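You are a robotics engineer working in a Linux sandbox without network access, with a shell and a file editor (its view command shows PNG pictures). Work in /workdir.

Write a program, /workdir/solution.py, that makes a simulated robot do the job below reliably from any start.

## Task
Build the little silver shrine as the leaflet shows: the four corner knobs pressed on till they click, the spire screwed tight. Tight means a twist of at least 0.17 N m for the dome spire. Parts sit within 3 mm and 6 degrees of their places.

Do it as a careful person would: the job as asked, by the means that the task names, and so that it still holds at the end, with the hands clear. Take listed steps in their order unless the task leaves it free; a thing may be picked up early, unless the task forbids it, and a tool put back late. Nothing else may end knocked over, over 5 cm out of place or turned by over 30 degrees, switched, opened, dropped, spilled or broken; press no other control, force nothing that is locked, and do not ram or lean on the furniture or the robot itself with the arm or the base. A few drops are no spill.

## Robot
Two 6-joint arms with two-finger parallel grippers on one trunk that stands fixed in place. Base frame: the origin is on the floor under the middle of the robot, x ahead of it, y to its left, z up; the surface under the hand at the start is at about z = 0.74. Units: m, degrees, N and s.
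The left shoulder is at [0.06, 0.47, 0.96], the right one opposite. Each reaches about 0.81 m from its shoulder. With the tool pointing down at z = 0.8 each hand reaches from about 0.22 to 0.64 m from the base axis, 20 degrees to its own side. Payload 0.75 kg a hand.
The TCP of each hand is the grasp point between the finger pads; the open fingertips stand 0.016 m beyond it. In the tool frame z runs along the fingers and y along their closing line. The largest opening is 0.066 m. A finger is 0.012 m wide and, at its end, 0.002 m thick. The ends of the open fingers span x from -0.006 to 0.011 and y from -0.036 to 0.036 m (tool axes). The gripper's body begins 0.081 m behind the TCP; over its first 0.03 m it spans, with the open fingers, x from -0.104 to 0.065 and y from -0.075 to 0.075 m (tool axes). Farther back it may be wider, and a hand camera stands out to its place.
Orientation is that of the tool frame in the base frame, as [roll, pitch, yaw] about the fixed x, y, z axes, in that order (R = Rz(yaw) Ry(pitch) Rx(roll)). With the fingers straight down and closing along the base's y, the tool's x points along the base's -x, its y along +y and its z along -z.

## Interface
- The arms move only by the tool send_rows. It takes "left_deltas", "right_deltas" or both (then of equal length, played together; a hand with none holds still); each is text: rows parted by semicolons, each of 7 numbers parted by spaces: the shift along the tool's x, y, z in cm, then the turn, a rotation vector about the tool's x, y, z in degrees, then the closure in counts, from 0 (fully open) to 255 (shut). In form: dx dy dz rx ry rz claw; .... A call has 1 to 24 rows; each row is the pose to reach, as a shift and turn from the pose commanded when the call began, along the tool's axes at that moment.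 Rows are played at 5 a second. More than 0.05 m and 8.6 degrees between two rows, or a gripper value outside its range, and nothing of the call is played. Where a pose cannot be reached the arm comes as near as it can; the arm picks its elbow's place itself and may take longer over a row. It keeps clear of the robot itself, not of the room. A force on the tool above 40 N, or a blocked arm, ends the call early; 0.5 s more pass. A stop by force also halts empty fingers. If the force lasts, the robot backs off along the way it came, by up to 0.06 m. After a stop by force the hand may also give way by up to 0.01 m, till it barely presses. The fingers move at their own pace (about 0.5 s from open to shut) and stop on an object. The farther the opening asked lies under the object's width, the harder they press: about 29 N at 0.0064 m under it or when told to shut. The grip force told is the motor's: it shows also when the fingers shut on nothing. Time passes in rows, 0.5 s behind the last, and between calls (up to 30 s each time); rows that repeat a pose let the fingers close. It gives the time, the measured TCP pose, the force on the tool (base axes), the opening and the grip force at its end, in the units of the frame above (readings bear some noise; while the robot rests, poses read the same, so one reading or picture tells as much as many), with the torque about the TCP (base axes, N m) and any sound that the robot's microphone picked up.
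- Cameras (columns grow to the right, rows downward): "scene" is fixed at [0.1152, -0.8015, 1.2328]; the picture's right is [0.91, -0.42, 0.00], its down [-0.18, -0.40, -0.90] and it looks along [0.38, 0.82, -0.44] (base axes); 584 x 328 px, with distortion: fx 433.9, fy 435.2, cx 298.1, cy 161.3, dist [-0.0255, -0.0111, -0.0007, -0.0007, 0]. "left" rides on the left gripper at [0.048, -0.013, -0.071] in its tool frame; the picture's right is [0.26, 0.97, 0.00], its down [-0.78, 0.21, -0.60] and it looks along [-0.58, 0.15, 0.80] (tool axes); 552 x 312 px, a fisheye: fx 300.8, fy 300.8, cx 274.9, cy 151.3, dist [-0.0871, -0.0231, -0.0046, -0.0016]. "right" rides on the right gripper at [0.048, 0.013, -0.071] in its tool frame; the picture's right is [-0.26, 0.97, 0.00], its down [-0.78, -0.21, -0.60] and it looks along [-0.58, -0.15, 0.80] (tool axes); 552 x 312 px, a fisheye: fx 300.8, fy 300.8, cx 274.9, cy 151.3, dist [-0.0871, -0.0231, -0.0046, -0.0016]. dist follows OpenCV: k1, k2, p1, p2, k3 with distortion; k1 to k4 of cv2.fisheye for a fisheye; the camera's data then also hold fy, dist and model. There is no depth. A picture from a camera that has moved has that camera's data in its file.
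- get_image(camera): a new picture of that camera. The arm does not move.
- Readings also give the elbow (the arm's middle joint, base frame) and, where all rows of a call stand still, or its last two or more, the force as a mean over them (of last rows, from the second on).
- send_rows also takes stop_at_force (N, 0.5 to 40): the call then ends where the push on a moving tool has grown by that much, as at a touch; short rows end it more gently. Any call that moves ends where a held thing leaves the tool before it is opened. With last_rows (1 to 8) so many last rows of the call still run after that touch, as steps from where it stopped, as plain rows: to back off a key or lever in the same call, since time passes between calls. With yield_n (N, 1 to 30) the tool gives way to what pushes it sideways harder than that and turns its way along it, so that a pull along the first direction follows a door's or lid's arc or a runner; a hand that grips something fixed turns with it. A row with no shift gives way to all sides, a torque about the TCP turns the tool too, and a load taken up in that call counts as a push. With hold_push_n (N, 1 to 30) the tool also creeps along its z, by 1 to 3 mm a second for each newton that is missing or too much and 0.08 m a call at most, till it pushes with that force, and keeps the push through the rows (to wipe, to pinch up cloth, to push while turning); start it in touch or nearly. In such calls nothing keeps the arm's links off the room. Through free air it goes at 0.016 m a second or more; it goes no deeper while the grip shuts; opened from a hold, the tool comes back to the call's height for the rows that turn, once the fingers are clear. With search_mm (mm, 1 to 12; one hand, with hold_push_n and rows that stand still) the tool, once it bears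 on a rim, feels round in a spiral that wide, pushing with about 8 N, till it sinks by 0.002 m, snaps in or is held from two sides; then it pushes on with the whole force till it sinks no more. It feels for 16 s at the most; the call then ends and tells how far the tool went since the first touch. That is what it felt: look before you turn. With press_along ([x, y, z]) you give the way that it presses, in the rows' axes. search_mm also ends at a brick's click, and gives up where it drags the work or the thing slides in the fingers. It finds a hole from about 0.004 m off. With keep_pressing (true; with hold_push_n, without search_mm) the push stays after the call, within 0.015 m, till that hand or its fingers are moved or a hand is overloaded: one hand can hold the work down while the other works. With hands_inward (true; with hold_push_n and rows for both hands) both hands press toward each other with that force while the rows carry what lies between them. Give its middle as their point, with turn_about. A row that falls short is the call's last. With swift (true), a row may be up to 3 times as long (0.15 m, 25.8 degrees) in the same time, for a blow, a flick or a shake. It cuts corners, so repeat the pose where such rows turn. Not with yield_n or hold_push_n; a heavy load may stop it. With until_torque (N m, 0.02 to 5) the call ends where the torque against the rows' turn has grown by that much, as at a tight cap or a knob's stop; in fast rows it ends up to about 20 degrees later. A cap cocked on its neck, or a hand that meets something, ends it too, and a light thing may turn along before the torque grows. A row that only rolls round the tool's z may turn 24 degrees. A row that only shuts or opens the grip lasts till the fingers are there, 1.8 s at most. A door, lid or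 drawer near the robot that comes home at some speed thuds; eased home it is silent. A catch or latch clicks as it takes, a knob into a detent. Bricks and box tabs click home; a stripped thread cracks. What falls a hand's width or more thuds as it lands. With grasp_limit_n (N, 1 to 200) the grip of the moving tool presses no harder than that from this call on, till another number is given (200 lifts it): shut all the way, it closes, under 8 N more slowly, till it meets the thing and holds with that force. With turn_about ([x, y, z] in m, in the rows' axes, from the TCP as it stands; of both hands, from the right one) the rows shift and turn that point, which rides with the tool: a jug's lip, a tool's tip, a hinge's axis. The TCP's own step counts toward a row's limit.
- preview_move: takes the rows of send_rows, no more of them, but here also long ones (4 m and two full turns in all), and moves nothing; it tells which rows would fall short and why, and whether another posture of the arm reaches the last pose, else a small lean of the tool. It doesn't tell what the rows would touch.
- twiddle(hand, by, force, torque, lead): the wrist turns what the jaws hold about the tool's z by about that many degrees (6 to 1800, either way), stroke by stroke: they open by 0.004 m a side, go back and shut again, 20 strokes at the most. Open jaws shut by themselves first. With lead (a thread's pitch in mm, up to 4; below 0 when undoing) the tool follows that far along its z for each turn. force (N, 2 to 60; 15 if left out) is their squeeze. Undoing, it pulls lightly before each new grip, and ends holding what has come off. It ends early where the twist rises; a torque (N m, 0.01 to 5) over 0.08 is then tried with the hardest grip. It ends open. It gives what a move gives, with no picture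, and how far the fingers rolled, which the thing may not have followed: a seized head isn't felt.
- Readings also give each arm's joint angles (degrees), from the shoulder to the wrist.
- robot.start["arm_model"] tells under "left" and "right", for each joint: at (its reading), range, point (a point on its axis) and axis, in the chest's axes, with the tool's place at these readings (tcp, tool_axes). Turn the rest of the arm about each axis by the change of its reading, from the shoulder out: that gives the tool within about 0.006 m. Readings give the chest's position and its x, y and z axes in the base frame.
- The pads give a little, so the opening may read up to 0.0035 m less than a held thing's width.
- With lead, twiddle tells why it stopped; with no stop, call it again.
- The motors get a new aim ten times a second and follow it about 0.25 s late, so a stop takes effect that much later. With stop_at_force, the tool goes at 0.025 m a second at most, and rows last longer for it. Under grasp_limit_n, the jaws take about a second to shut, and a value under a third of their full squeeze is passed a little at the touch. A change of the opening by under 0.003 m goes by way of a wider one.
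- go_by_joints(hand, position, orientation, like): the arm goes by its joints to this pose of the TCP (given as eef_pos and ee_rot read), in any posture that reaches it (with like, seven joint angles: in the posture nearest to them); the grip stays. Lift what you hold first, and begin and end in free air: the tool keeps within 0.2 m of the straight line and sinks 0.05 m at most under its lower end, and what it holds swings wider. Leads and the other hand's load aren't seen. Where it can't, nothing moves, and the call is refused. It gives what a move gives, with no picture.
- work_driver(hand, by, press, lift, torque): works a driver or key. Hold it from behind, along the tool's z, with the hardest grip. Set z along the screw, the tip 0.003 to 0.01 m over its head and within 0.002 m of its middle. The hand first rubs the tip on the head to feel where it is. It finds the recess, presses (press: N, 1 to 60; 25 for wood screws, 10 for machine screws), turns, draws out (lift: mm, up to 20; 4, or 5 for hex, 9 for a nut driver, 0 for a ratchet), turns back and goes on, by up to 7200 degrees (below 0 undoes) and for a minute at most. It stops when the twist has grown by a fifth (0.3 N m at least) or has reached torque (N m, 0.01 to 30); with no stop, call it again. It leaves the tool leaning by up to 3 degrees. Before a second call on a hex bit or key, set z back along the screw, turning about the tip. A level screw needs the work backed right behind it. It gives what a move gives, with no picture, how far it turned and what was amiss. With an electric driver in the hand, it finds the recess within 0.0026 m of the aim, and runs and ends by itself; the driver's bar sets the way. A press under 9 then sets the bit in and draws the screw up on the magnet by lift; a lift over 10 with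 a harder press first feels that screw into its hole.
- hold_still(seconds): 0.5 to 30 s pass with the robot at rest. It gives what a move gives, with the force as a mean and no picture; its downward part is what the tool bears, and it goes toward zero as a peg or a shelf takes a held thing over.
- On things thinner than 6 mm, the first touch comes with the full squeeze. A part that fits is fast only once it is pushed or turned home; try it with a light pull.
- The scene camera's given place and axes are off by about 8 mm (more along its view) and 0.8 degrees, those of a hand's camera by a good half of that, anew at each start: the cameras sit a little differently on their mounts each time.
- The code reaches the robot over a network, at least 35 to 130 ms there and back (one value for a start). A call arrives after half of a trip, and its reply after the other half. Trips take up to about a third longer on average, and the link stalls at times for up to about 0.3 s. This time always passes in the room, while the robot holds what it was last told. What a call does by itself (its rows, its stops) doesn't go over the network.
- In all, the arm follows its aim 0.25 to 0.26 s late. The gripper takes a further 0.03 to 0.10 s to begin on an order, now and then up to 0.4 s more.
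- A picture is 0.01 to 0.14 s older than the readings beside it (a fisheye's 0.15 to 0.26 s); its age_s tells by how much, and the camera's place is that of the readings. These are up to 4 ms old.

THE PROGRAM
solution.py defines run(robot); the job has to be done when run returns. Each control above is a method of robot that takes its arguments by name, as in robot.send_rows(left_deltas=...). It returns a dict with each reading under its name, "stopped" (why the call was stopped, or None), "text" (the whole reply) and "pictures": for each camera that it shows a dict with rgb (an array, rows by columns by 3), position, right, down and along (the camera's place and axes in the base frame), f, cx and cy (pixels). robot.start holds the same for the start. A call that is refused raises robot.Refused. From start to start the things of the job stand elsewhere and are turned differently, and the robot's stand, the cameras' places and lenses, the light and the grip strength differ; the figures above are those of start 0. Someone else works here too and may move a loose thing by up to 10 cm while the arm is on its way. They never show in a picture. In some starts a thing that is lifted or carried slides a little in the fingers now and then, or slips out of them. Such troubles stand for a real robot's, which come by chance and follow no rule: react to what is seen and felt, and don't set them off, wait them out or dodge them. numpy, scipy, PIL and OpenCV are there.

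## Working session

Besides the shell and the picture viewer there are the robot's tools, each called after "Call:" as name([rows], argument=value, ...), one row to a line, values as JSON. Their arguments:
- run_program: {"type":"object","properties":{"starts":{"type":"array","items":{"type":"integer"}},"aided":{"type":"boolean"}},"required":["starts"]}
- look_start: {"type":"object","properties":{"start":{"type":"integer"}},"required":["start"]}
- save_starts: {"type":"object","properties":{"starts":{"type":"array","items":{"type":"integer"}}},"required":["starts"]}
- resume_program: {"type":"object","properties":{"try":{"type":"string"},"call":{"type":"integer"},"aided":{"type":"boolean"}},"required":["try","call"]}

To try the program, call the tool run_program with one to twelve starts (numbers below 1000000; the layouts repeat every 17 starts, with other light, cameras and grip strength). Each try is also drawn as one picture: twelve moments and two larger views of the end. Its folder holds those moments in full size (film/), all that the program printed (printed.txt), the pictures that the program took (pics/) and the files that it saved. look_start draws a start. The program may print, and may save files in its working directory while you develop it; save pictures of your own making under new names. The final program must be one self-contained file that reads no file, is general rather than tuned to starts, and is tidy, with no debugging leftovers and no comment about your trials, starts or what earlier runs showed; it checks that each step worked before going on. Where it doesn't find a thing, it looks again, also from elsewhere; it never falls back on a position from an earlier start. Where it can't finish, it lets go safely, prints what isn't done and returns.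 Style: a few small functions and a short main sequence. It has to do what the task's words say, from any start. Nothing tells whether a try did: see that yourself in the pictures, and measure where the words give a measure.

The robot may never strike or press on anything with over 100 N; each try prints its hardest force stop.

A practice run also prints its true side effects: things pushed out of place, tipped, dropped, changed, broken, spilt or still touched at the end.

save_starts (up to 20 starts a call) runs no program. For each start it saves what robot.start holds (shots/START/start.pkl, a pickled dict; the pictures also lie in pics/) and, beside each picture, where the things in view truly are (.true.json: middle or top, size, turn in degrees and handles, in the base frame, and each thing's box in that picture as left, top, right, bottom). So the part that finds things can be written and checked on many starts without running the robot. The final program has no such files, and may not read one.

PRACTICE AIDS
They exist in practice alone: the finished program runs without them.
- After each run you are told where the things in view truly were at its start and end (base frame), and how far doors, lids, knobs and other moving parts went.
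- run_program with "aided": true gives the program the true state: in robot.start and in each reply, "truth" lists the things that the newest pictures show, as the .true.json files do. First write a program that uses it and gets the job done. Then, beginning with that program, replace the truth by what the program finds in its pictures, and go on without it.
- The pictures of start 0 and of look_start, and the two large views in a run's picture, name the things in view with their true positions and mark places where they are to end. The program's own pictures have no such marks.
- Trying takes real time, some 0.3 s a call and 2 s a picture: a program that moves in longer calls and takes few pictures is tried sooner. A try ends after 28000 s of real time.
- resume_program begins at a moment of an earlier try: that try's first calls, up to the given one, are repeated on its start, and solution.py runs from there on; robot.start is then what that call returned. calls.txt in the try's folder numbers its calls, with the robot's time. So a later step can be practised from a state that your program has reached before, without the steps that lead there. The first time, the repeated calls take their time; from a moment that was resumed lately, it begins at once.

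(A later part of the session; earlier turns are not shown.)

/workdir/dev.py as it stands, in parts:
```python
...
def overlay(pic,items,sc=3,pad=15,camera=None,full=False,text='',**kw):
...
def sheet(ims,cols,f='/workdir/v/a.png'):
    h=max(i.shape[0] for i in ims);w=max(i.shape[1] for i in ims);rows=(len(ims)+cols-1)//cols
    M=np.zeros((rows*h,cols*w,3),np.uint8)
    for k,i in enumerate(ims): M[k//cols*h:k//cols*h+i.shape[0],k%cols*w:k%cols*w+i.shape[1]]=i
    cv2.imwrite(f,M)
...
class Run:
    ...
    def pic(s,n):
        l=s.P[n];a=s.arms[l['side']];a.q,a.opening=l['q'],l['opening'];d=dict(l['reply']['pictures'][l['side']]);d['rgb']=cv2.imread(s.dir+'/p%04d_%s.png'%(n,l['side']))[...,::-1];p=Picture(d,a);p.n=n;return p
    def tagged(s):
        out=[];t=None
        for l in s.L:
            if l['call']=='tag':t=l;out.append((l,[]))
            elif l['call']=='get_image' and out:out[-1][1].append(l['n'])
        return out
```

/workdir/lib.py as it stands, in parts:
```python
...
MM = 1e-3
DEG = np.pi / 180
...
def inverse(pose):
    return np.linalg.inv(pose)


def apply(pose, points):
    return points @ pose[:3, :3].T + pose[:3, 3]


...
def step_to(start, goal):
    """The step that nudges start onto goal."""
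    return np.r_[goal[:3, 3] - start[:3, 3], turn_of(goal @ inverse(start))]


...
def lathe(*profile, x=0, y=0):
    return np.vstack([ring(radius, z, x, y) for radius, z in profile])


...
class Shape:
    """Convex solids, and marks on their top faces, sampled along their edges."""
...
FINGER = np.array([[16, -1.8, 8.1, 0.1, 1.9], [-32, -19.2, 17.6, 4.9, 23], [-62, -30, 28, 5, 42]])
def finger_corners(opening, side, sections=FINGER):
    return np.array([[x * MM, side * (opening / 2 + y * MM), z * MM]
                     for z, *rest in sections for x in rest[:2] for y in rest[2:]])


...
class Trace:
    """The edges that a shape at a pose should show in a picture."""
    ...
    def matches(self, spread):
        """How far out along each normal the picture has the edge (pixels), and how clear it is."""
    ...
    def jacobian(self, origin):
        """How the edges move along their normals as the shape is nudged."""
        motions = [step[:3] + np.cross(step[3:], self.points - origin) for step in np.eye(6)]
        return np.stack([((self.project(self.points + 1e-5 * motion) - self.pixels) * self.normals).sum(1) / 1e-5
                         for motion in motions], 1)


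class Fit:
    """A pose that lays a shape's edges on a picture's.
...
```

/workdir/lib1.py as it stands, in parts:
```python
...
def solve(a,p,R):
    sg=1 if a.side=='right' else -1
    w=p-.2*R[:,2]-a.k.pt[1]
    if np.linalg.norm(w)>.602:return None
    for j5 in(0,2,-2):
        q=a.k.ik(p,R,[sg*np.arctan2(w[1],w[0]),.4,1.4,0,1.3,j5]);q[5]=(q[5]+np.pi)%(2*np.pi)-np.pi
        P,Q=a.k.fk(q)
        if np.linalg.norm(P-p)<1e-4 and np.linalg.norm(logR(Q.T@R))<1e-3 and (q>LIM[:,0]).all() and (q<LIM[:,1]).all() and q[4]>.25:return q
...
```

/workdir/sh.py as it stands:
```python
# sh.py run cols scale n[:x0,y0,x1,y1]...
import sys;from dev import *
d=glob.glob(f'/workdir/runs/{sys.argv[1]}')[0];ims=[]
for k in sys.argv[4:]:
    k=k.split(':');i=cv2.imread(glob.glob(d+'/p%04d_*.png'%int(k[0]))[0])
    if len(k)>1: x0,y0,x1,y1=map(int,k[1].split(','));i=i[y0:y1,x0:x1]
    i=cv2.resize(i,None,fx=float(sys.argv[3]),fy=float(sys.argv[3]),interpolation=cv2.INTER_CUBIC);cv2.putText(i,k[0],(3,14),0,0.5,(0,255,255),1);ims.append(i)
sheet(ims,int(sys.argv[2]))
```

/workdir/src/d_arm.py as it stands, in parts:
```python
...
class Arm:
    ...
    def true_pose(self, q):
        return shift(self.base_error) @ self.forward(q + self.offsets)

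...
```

View /workdir/v/a.png

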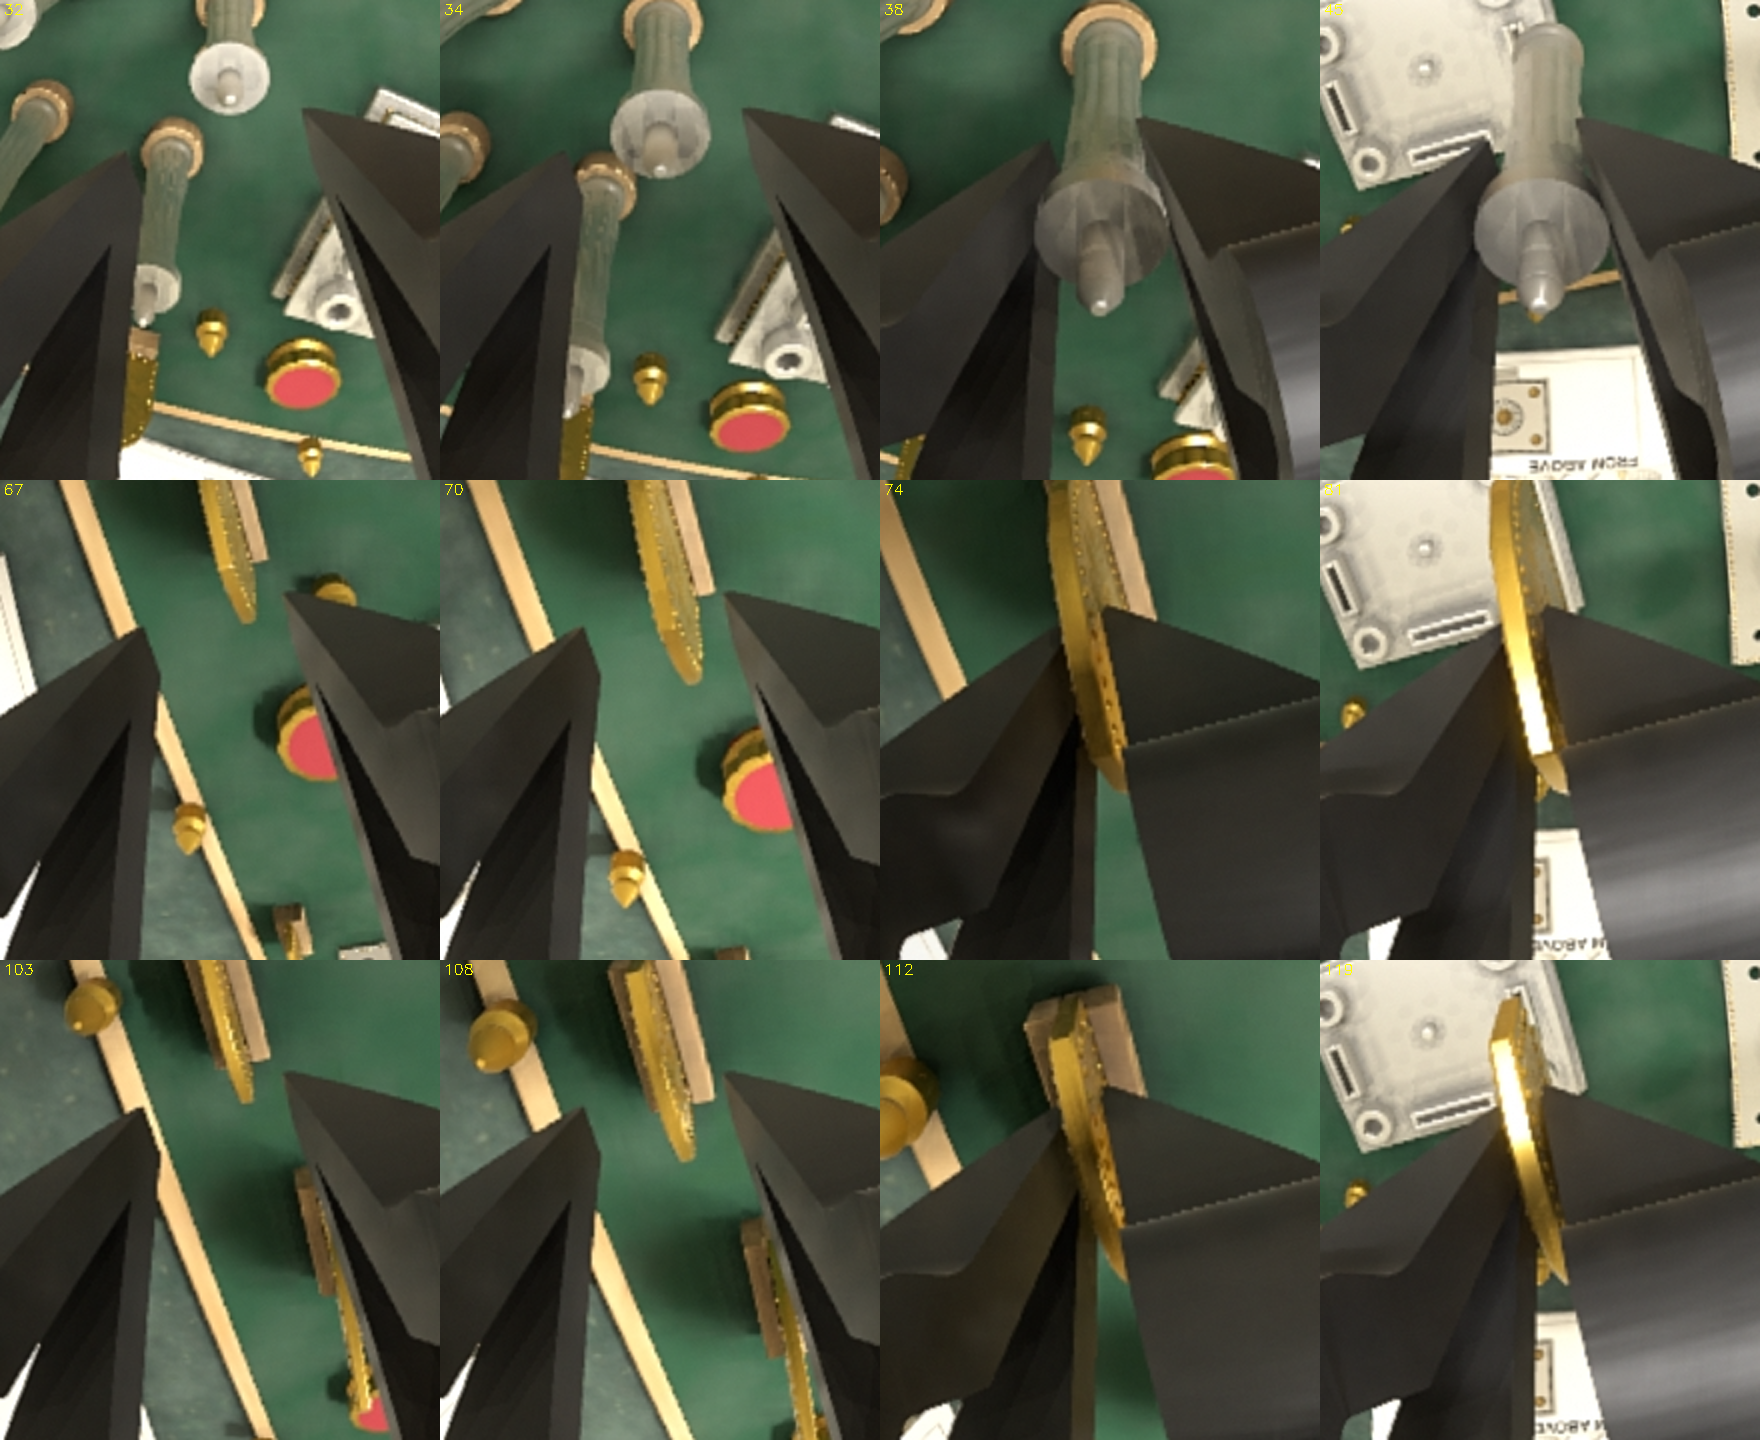

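```bash
cd /workdir; export OMP_NUM_THREADS=1; B=150,0,400,220; python3 sh.py 008_start8 4 1.7 141:$B 146:$B 150:$B 157:$B 179:$B 184:$B 188:$B 195:$B 217:$B 222:$B 226:$B 233:$B 255:$B 260:$B 264:$B 271:$B; cp v/a.png v/b.png;  python3 sh.py 008_start8 3 1.1 291 296 300 307 306 310 314 270 278 80 84 118
```

```text
(no output)
```

View /workdir/v/b.png

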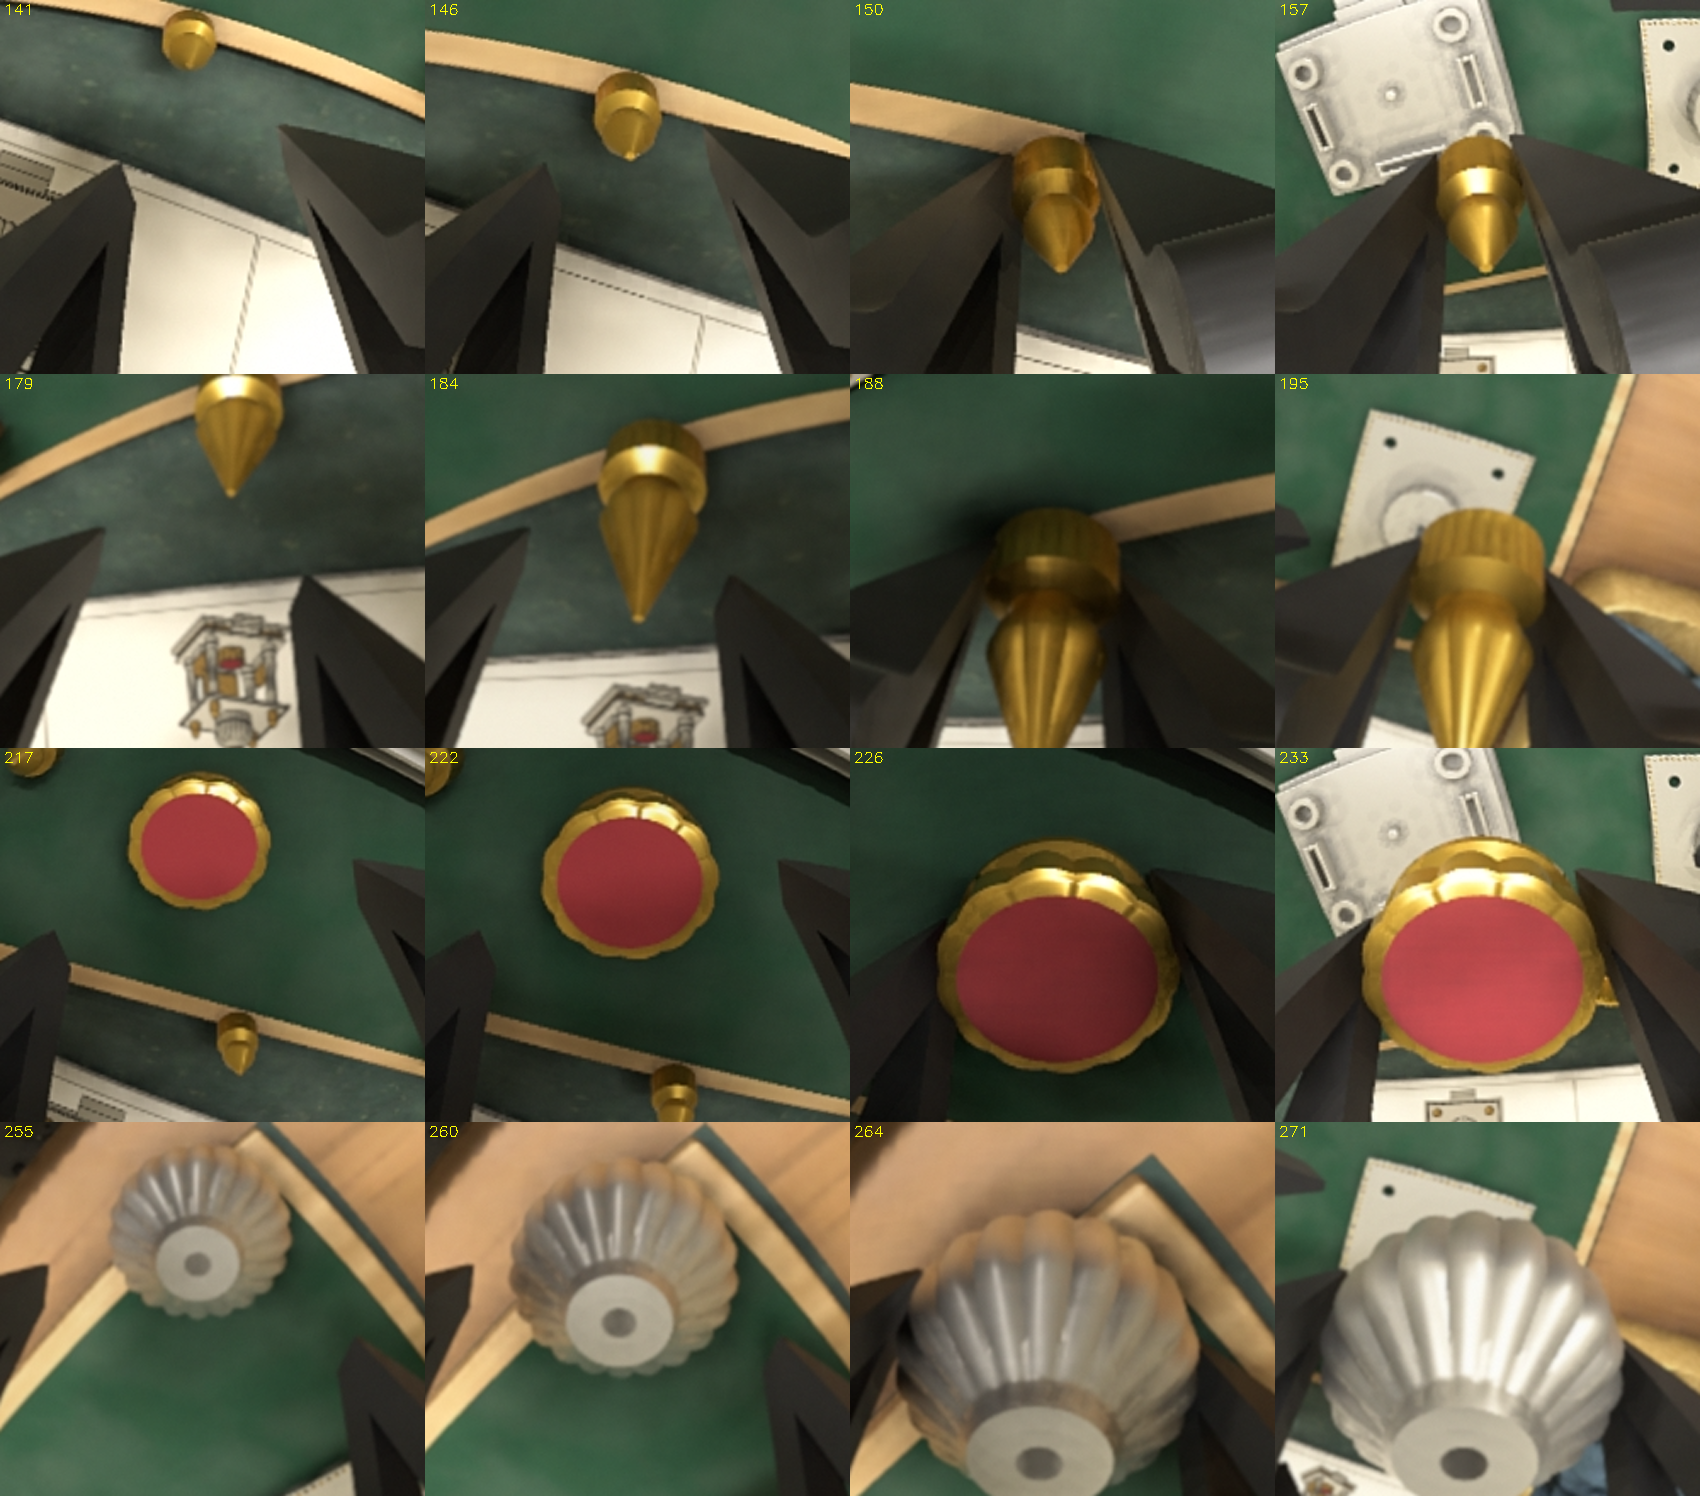

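View /workdir/v/a.png

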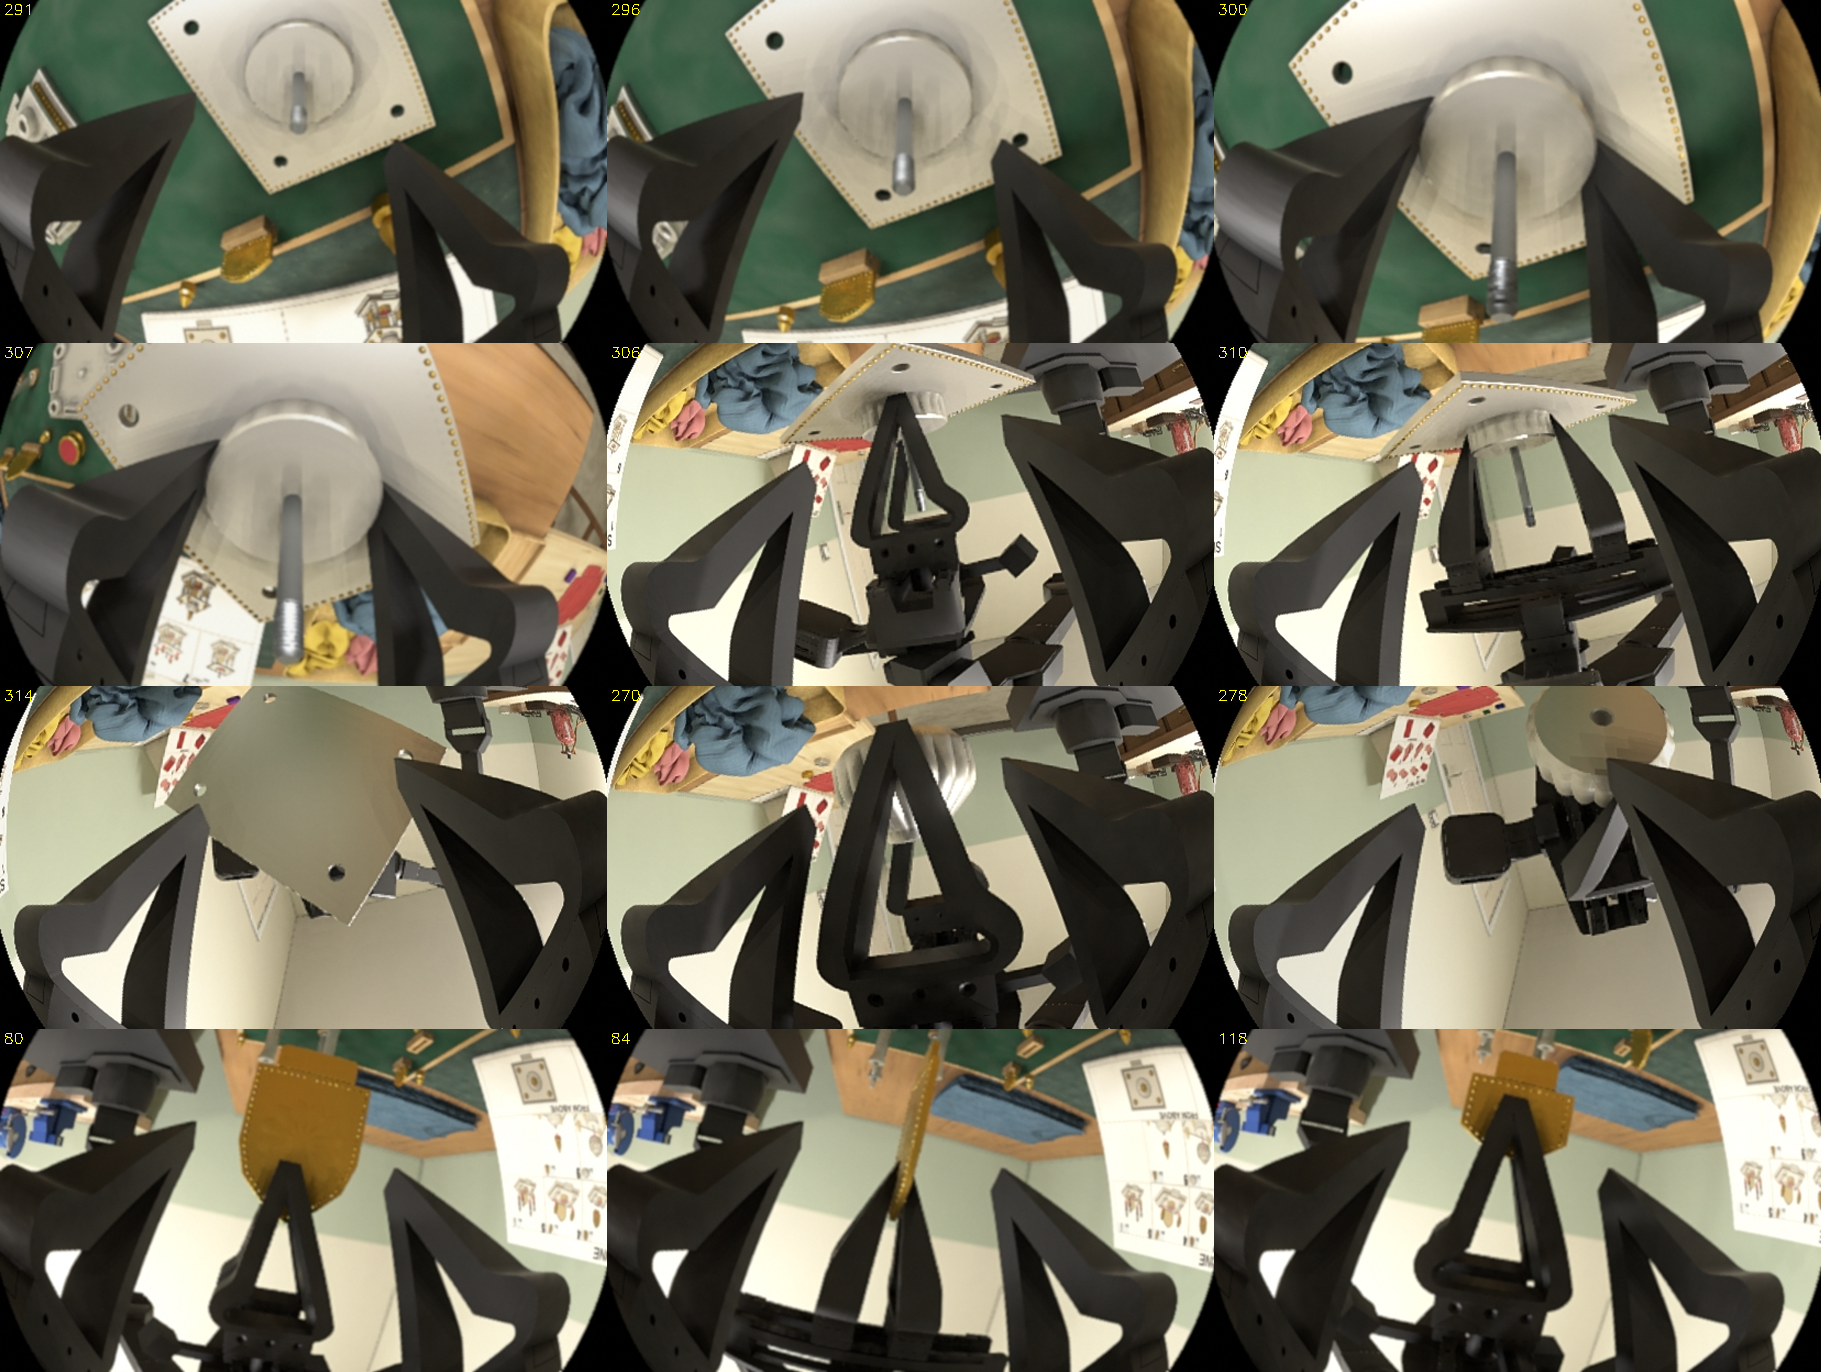

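```bash
cd /workdir; export OMP_NUM_THREADS=1; cat > bundle.py <<'E'
from dev import *
from scipy.spatial import cKDTree
RUNS=[Run('008_start8'),Run('008_start9')]
def items(name):
    out=[]
    for r in RUNS:
        T=r.tagged()
        for i,(t,ns) in enumerate(T):
            if t['name']!=name: continue
            P=t['P'].copy();G=t['G']
            if name not in('panel','railing','roof'):P[:3,:3]=np.eye(3)
            H=None
            for k,n in enumerate(ns[:5]):
                p=r.pic(n);tool=p.arm.true_pose(p.q);cam=p.pose
                if k==3:H=inverse(tool)@P
                out.append(dict(p=p,cam=cam,pose=P if k<4 else tool@H,kind='own',k=k,tool=tool,scr=[]))
            for k in range(3):
                if i+1+k>=len(T) or T[i+1+k][0]['name']!='side':break
                s,m=T[i+1+k];p=r.pic(m[0])
                F=Shape('dark',[finger_corners(s['opening']-.001,sd,FINGER[:2]+[0,-1,1,0,1])/MM for sd in(-1,1)])
                out.append(dict(p=p,cam=p.pose,pose=s['tool']@H,kind='side',k=k,tool=s['tool'],scr=[(F,s['tool'])]))
                p=r.pic(m[1]);out.append(dict(p=p,cam=p.pose,pose=p.arm.true_pose(p.q)@H,kind='held',k=k,tool=p.arm.true_pose(p.q),scr=[]))
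    return out
def refit(I,shape,first=False,slack=[6*MM]*3+[3*DEG]*3):
    for it in I:
        if first:it['guess']=it['pose']
        f=Fit(it['p'],shape,it['pose'],slack,reach=24 if first else 0,camera=it['cam'],spreads=(5,4,3,2,1.5) if first else (2,1.5,1.2),screens=it['scr']);it['pose'],it['score']=f.pose,f.score
def bundle(I,make,par,sig,rounds=5,spread=2,least=.25):
    keys=list(sig);p0=dict(par)
    for rd in range(rounds):
        sh=make(**par);refit(I,sh)
        shs=[[make(**dict(par,**{k:par[k]+d})) for d in(-.25,.25)] for k in keys]
        A=np.diag([sig[k]**-2. for k in keys]);b=A@np.array([p0[k]-par[k] for k in keys])
        for it in I:
            if it['score']<least:continue
            t=Trace(it['p'],it['cam'],sh,it['pose'],screens=it['scr']);off,cl=t.matches(spread);Jp=t.jacobian(it['pose'][:3,3]);Js=[]
            for pair in shs:
                d=[]
                for s in pair:
                    u=Trace(it['p'],it['cam'],s,it['pose'],screens=it['scr']);ds,j=cKDTree(np.c_[u.pixels,6*u.normals]).query(np.c_[t.pixels,6*t.normals])
                    d.append(np.where(ds<5,((u.pixels[j]-t.pixels)*u.normals[j]).sum(1),np.nan))
                Js.append(np.nan_to_num((d[1]-d[0])/.5))
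            Js=np.array(Js).T;w=t.weight*cl/(1+(off/(.6*spread))**2)**2
            Hp=(Jp.T*w)@Jp+np.diag(np.array([3*MM]*3+[3*DEG]*3)**-2);C=(Js.T*w)@Jp;K=C@np.linalg.inv(Hp)
            gp=(Jp.T*w)@off+np.diag(np.array([3*MM]*3+[3*DEG]*3)**-2)@step_to(it['pose'],it['guess'])
            A+=(Js.T*w)@Js-K@C.T;b+=(Js.T*w)@off-K@gp
        x=np.linalg.solve(A,b)
        for k,v in zip(keys,x):par[k]+=float(np.clip(1.3*v,-1,1))
        print(rd,round(np.mean([i['score'] for i in I]),3),{k:round(par[k],1) for k in keys},flush=True)
    refit(I,make(**par));return par
def show(I,shape,cols=6,size=280):
    ims=[]
    for it in I:
        t=Trace(it['p'],it['cam'],shape,it['pose'],screens=it['scr'])
        ext=np.ptp(t.pixels,axis=0).max()+24 if len(t.pixels) else 552
        ims.append(overlay(it['p'],[(shape,it['pose'])],sc=size/ext,pad=12,camera=it['cam'],text='%d %.2f'%(it['p'].n,it['score']),screens=it['scr']))
    sheet(ims,cols)
def report(I):
    for it in I:print(it['p'].n,it['kind'],it['k'],round(it['score'],2),step_to(it['guess'],it['pose'])/([MM]*3+[DEG]*3),'in hand',apply(inverse(it['tool']),it['pose'][:3,3])/MM)
E
cat > m_knob.py <<'E'
from bundle import *
def make(r0,z1,z2,rn,rb,zb,zt,rt):return Shape('gold',[lathe((r0,0),(r0,z1),(rn,z2)),lathe((rn,z2),(rb,zb),(rt,zt))],spacing=1)
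par=dict(r0=7.8,z1=11,z2=14.5,rn=3.5,rb=5.5,zb=18.5,zt=27,rt=.7)
I=items('knob');I=[i for i in I if not(i['kind']=='side' and i['k']==0) and not(i['kind']=='held' and i['k']>0)];refit(I,make(**par),True)
par=bundle(I,make,par,dict(r0=.3,z1=2,z2=2,rn=1,rb=1,zb=2,zt=.2,rt=.5));show(I,make(**par));report(I)
E
time python3 m_knob.py
```

```text
0 0.009 {'r0': 7.8, 'z1': 11.0, 'z2': 14.5, 'rn': 3.5, 'rb': 5.5, 'zb': 18.5, 'zt': 27.0, 'rt': 0.7}
1 0.009 {'r0': 7.8, 'z1': 11.0, 'z2': 14.5, 'rn': 3.5, 'rb': 5.5, 'zb': 18.5, 'zt': 27.0, 'rt': 0.7}
2 0.008 {'r0': 7.8, 'z1': 11.0, 'z2': 14.5, 'rn': 3.5, 'rb': 5.5, 'zb': 18.5, 'zt': 27.0, 'rt': 0.7}
3 0.008 {'r0': 7.8, 'z1': 11.0, 'z2': 14.5, 'rn': 3.5, 'rb': 5.5, 'zb': 18.5, 'zt': 27.0, 'rt': 0.7}
4 0.009 {'r0': 7.8, 'z1': 11.0, 'z2': 14.5, 'rn': 3.5, 'rb': 5.5, 'zb': 18.5, 'zt': 27.0, 'rt': 0.7}
141 own 0 0 [0. 0. 0. 0. 0. 0.] in hand [430.06 -83.36  13.61]
146 own 1 0 [0. 0. 0. 0. 0. 0.] in hand [417.94 -86.78 -13.9 ]
148 own 2 0 [0. 0. 0. 0. 0. 0.] in hand [414.01 -84.81 -51.19]
150 own 3 0 [0. 0. 0. 0. 0. 0.] in hand [414.91 -81.58 -51.75]
152 own 4 0 [ 0.  0.  0. -0.  0. -0.] in hand [414.91 -81.58 -51.75]
157 held 0 0 [ 0.  0.  0. -0. -0. -0.] in hand [414.91 -81.58 -51.75]
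160 side 1 0.0 [ 0.  0.  0. -0.  0.  0.] in hand [414.91 -81.58 -51.75]
164 side 2 0 [ 0.  0.  0. -0.  0. -0.] in hand [414.91 -81.58 -51.75]
146 own 0 0.14 [-2.5  -4.28  1.01 -1.27  1.2  -0.02] in hand [  58.73 -135.53   89.42]
151 own 1 0.0 [ 0.  0.  0. -0.  0.  0.] in hand [  54.92 -133.14   56.62]
153 own 2 0.0 [0. 0. 0. 0. 0. 0.] in hand [  55.79 -133.94   21.08]
155 own 3 0.0 [0. 0. 0. 0. 0. 0.] in hand [  54.93 -133.49   20.16]
157 own 4 0.0 [ 0.  0.  0. -0.  0. -0.] in hand [  54.93 -133.49   20.16]
162 held 0 0.0 [ 0.  0.  0. -0. -0. -0.] in hand [  54.93 -133.49   20.16]
165 side 1 0.0 [ 0.  0.  0. -0.  0.  0.] in hand [  54.93 -133.49   20.16]
169 side 2 0 [ 0.  0.  0.  0. -0. -0.] in hand [  54.93 -133.49   20.16]
real	0m6.804s
user	0m6.452s
sys	0m0.321s
```

View /workdir/v/a.png

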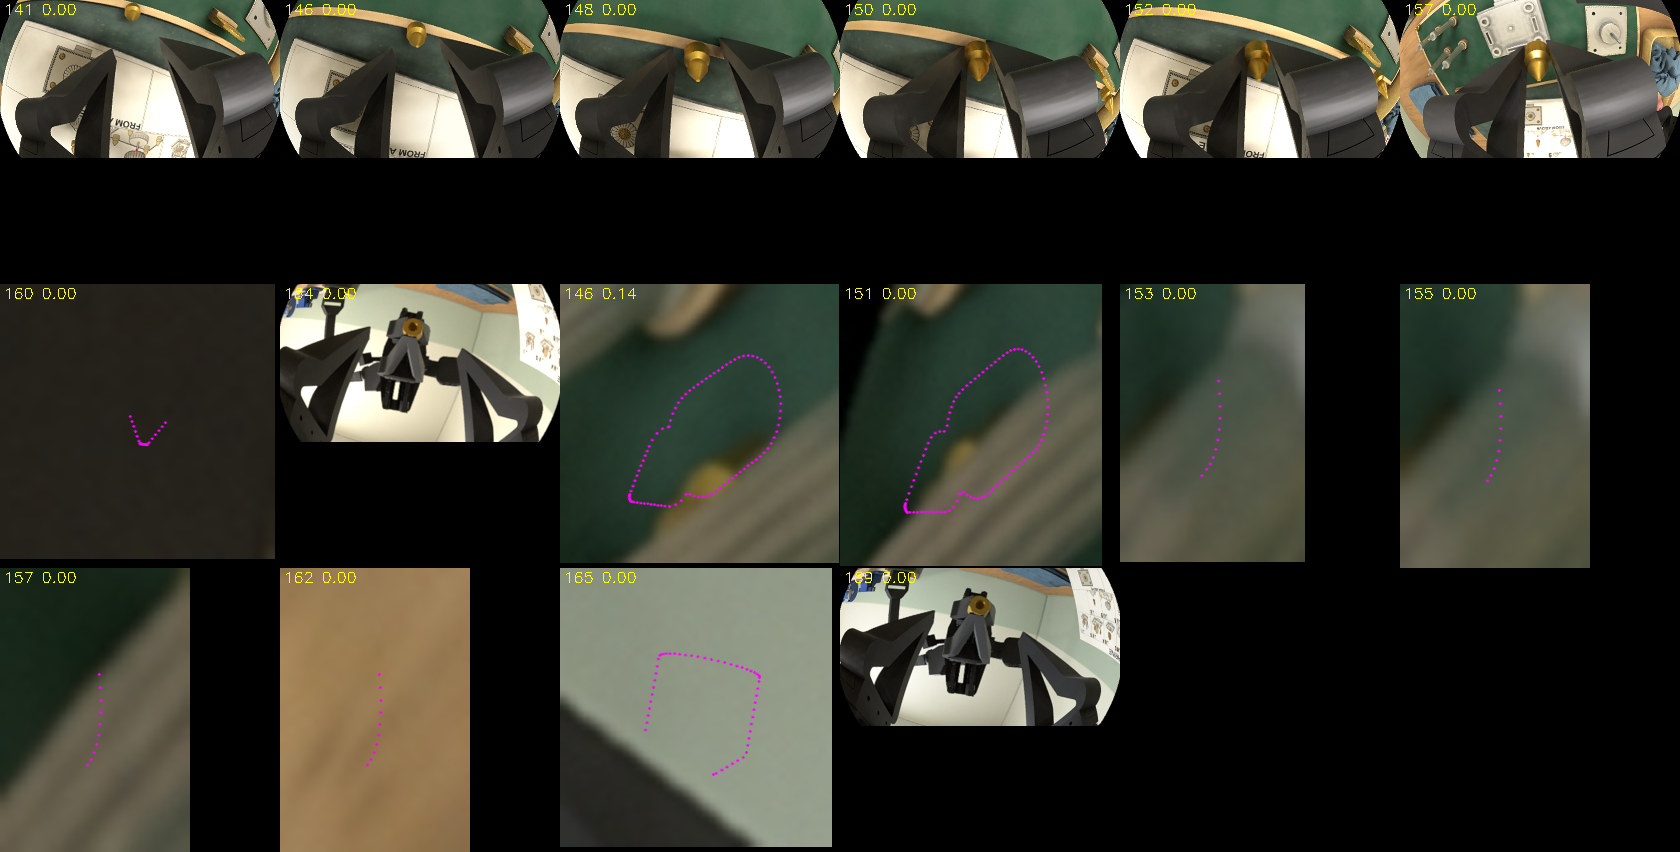

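```bash
cd /workdir; export OMP_NUM_THREADS=1; python3 - <<'E'
s=open('bundle.py').read()
s=s.replace("P=t['P'].copy();G=t['G']","P=t['P'].copy();G=t['G'];P[:3,3]=G[:3,3]-dict(pillar=98,panel=78,railing=42,roof=24).get(name,21)*MM*Z")
open('bundle.py','w').write(s)
E
time python3 m_knob.py
```

```text
0 0.793 {'r0': 8.1, 'z1': 11.4, 'z2': 15.2, 'rn': 4.0, 'rb': 6.2, 'zb': 18.7, 'zt': 27.1, 'rt': 1.0}
1 0.847 {'r0': 8.1, 'z1': 11.4, 'z2': 15.3, 'rn': 4.4, 'rb': 6.2, 'zb': 18.6, 'zt': 27.0, 'rt': 1.1}
2 0.863 {'r0': 8.1, 'z1': 11.3, 'z2': 15.2, 'rn': 4.6, 'rb': 6.2, 'zb': 18.6, 'zt': 27.0, 'rt': 1.1}
3 0.863 {'r0': 8.1, 'z1': 11.3, 'z2': 15.1, 'rn': 4.7, 'rb': 6.2, 'zb': 18.5, 'zt': 27.0, 'rt': 1.1}
4 0.858 {'r0': 8.1, 'z1': 11.2, 'z2': 15.1, 'rn': 4.8, 'rb': 6.2, 'zb': 18.5, 'zt': 27.0, 'rt': 1.1}
141 own 0 0.92 [-0.11 -1.21  0.31  0.34 -2.   -0.41] in hand [17.72 -2.19 87.13]
146 own 1 1.0 [-0.38 -1.04  0.5  -0.33 -0.77  0.05] in hand [ 5.35 -0.53 51.55]
148 own 2 0.98 [ 0.02 -0.5   0.53 -0.53  0.42  0.14] in hand [ 0.89 -0.88 18.15]
150 own 3 0.98 [ 0.81 -2.68  1.65 -1.29 -0.82  0.7 ] in hand [ 2.1  -0.38 16.81]
152 own 4 0.94 [ 1.23 -2.68  0.93 -1.96 -0.16  0.12] in hand [ 1.86 -0.61 17.58]
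157 held 0 1.0 [-0.27 -2.75  1.13 -1.24  0.66  0.28] in hand [ 1.87 -0.45 17.46]
160 side 1 0.91 [ 2.16 -2.94  3.44 -0.99 -2.39  0.36] in hand [ 4.31 -0.2  15.17]
164 side 2 0.8 [ 0.05 -2.53  0.34  2.13 -0.35 -0.74] in hand [ 1.54  1.34 16.21]
146 own 0 0.81 [ 0.65 -1.01  2.6   0.71 -2.06 -0.12] in hand [ 0.24 -3.02 87.8 ]
151 own 1 0.85 [ 0.65 -1.31  2.85  1.18 -1.23 -0.97] in hand [ 2.65 -1.21 53.74]
153 own 2 0.74 [ 1.13 -1.41  2.38  0.38  0.12 -0.46] in hand [ 1.9  -3.   18.89]
155 own 3 0.71 [-1.41 -0.71  2.82 -0.29 -0.73  0.04] in hand [ 1.9  -0.25 17.33]
157 own 4 0.95 [-1.11 -0.21  1.09 -0.69  0.9  -0.65] in hand [ 1.34 -0.17 19.05]
162 held 0 0.82 [-0.97  0.63  2.12 -0.37 -0.33 -0.03] in hand [ 1.43 -0.26 18.02]
165 side 1 0.64 [ 3.74 -1.75  3.33  0.75 -5.24  0.38] in hand [ 1.69 -4.9  16.92]
169 side 2 0.73 [-2.44 -7.79  1.05  0.96 -0.63 -1.45] in hand [ 2.83 -3.82 12.84]
real	0m10.954s
user	0m10.602s
sys	0m0.280s
```

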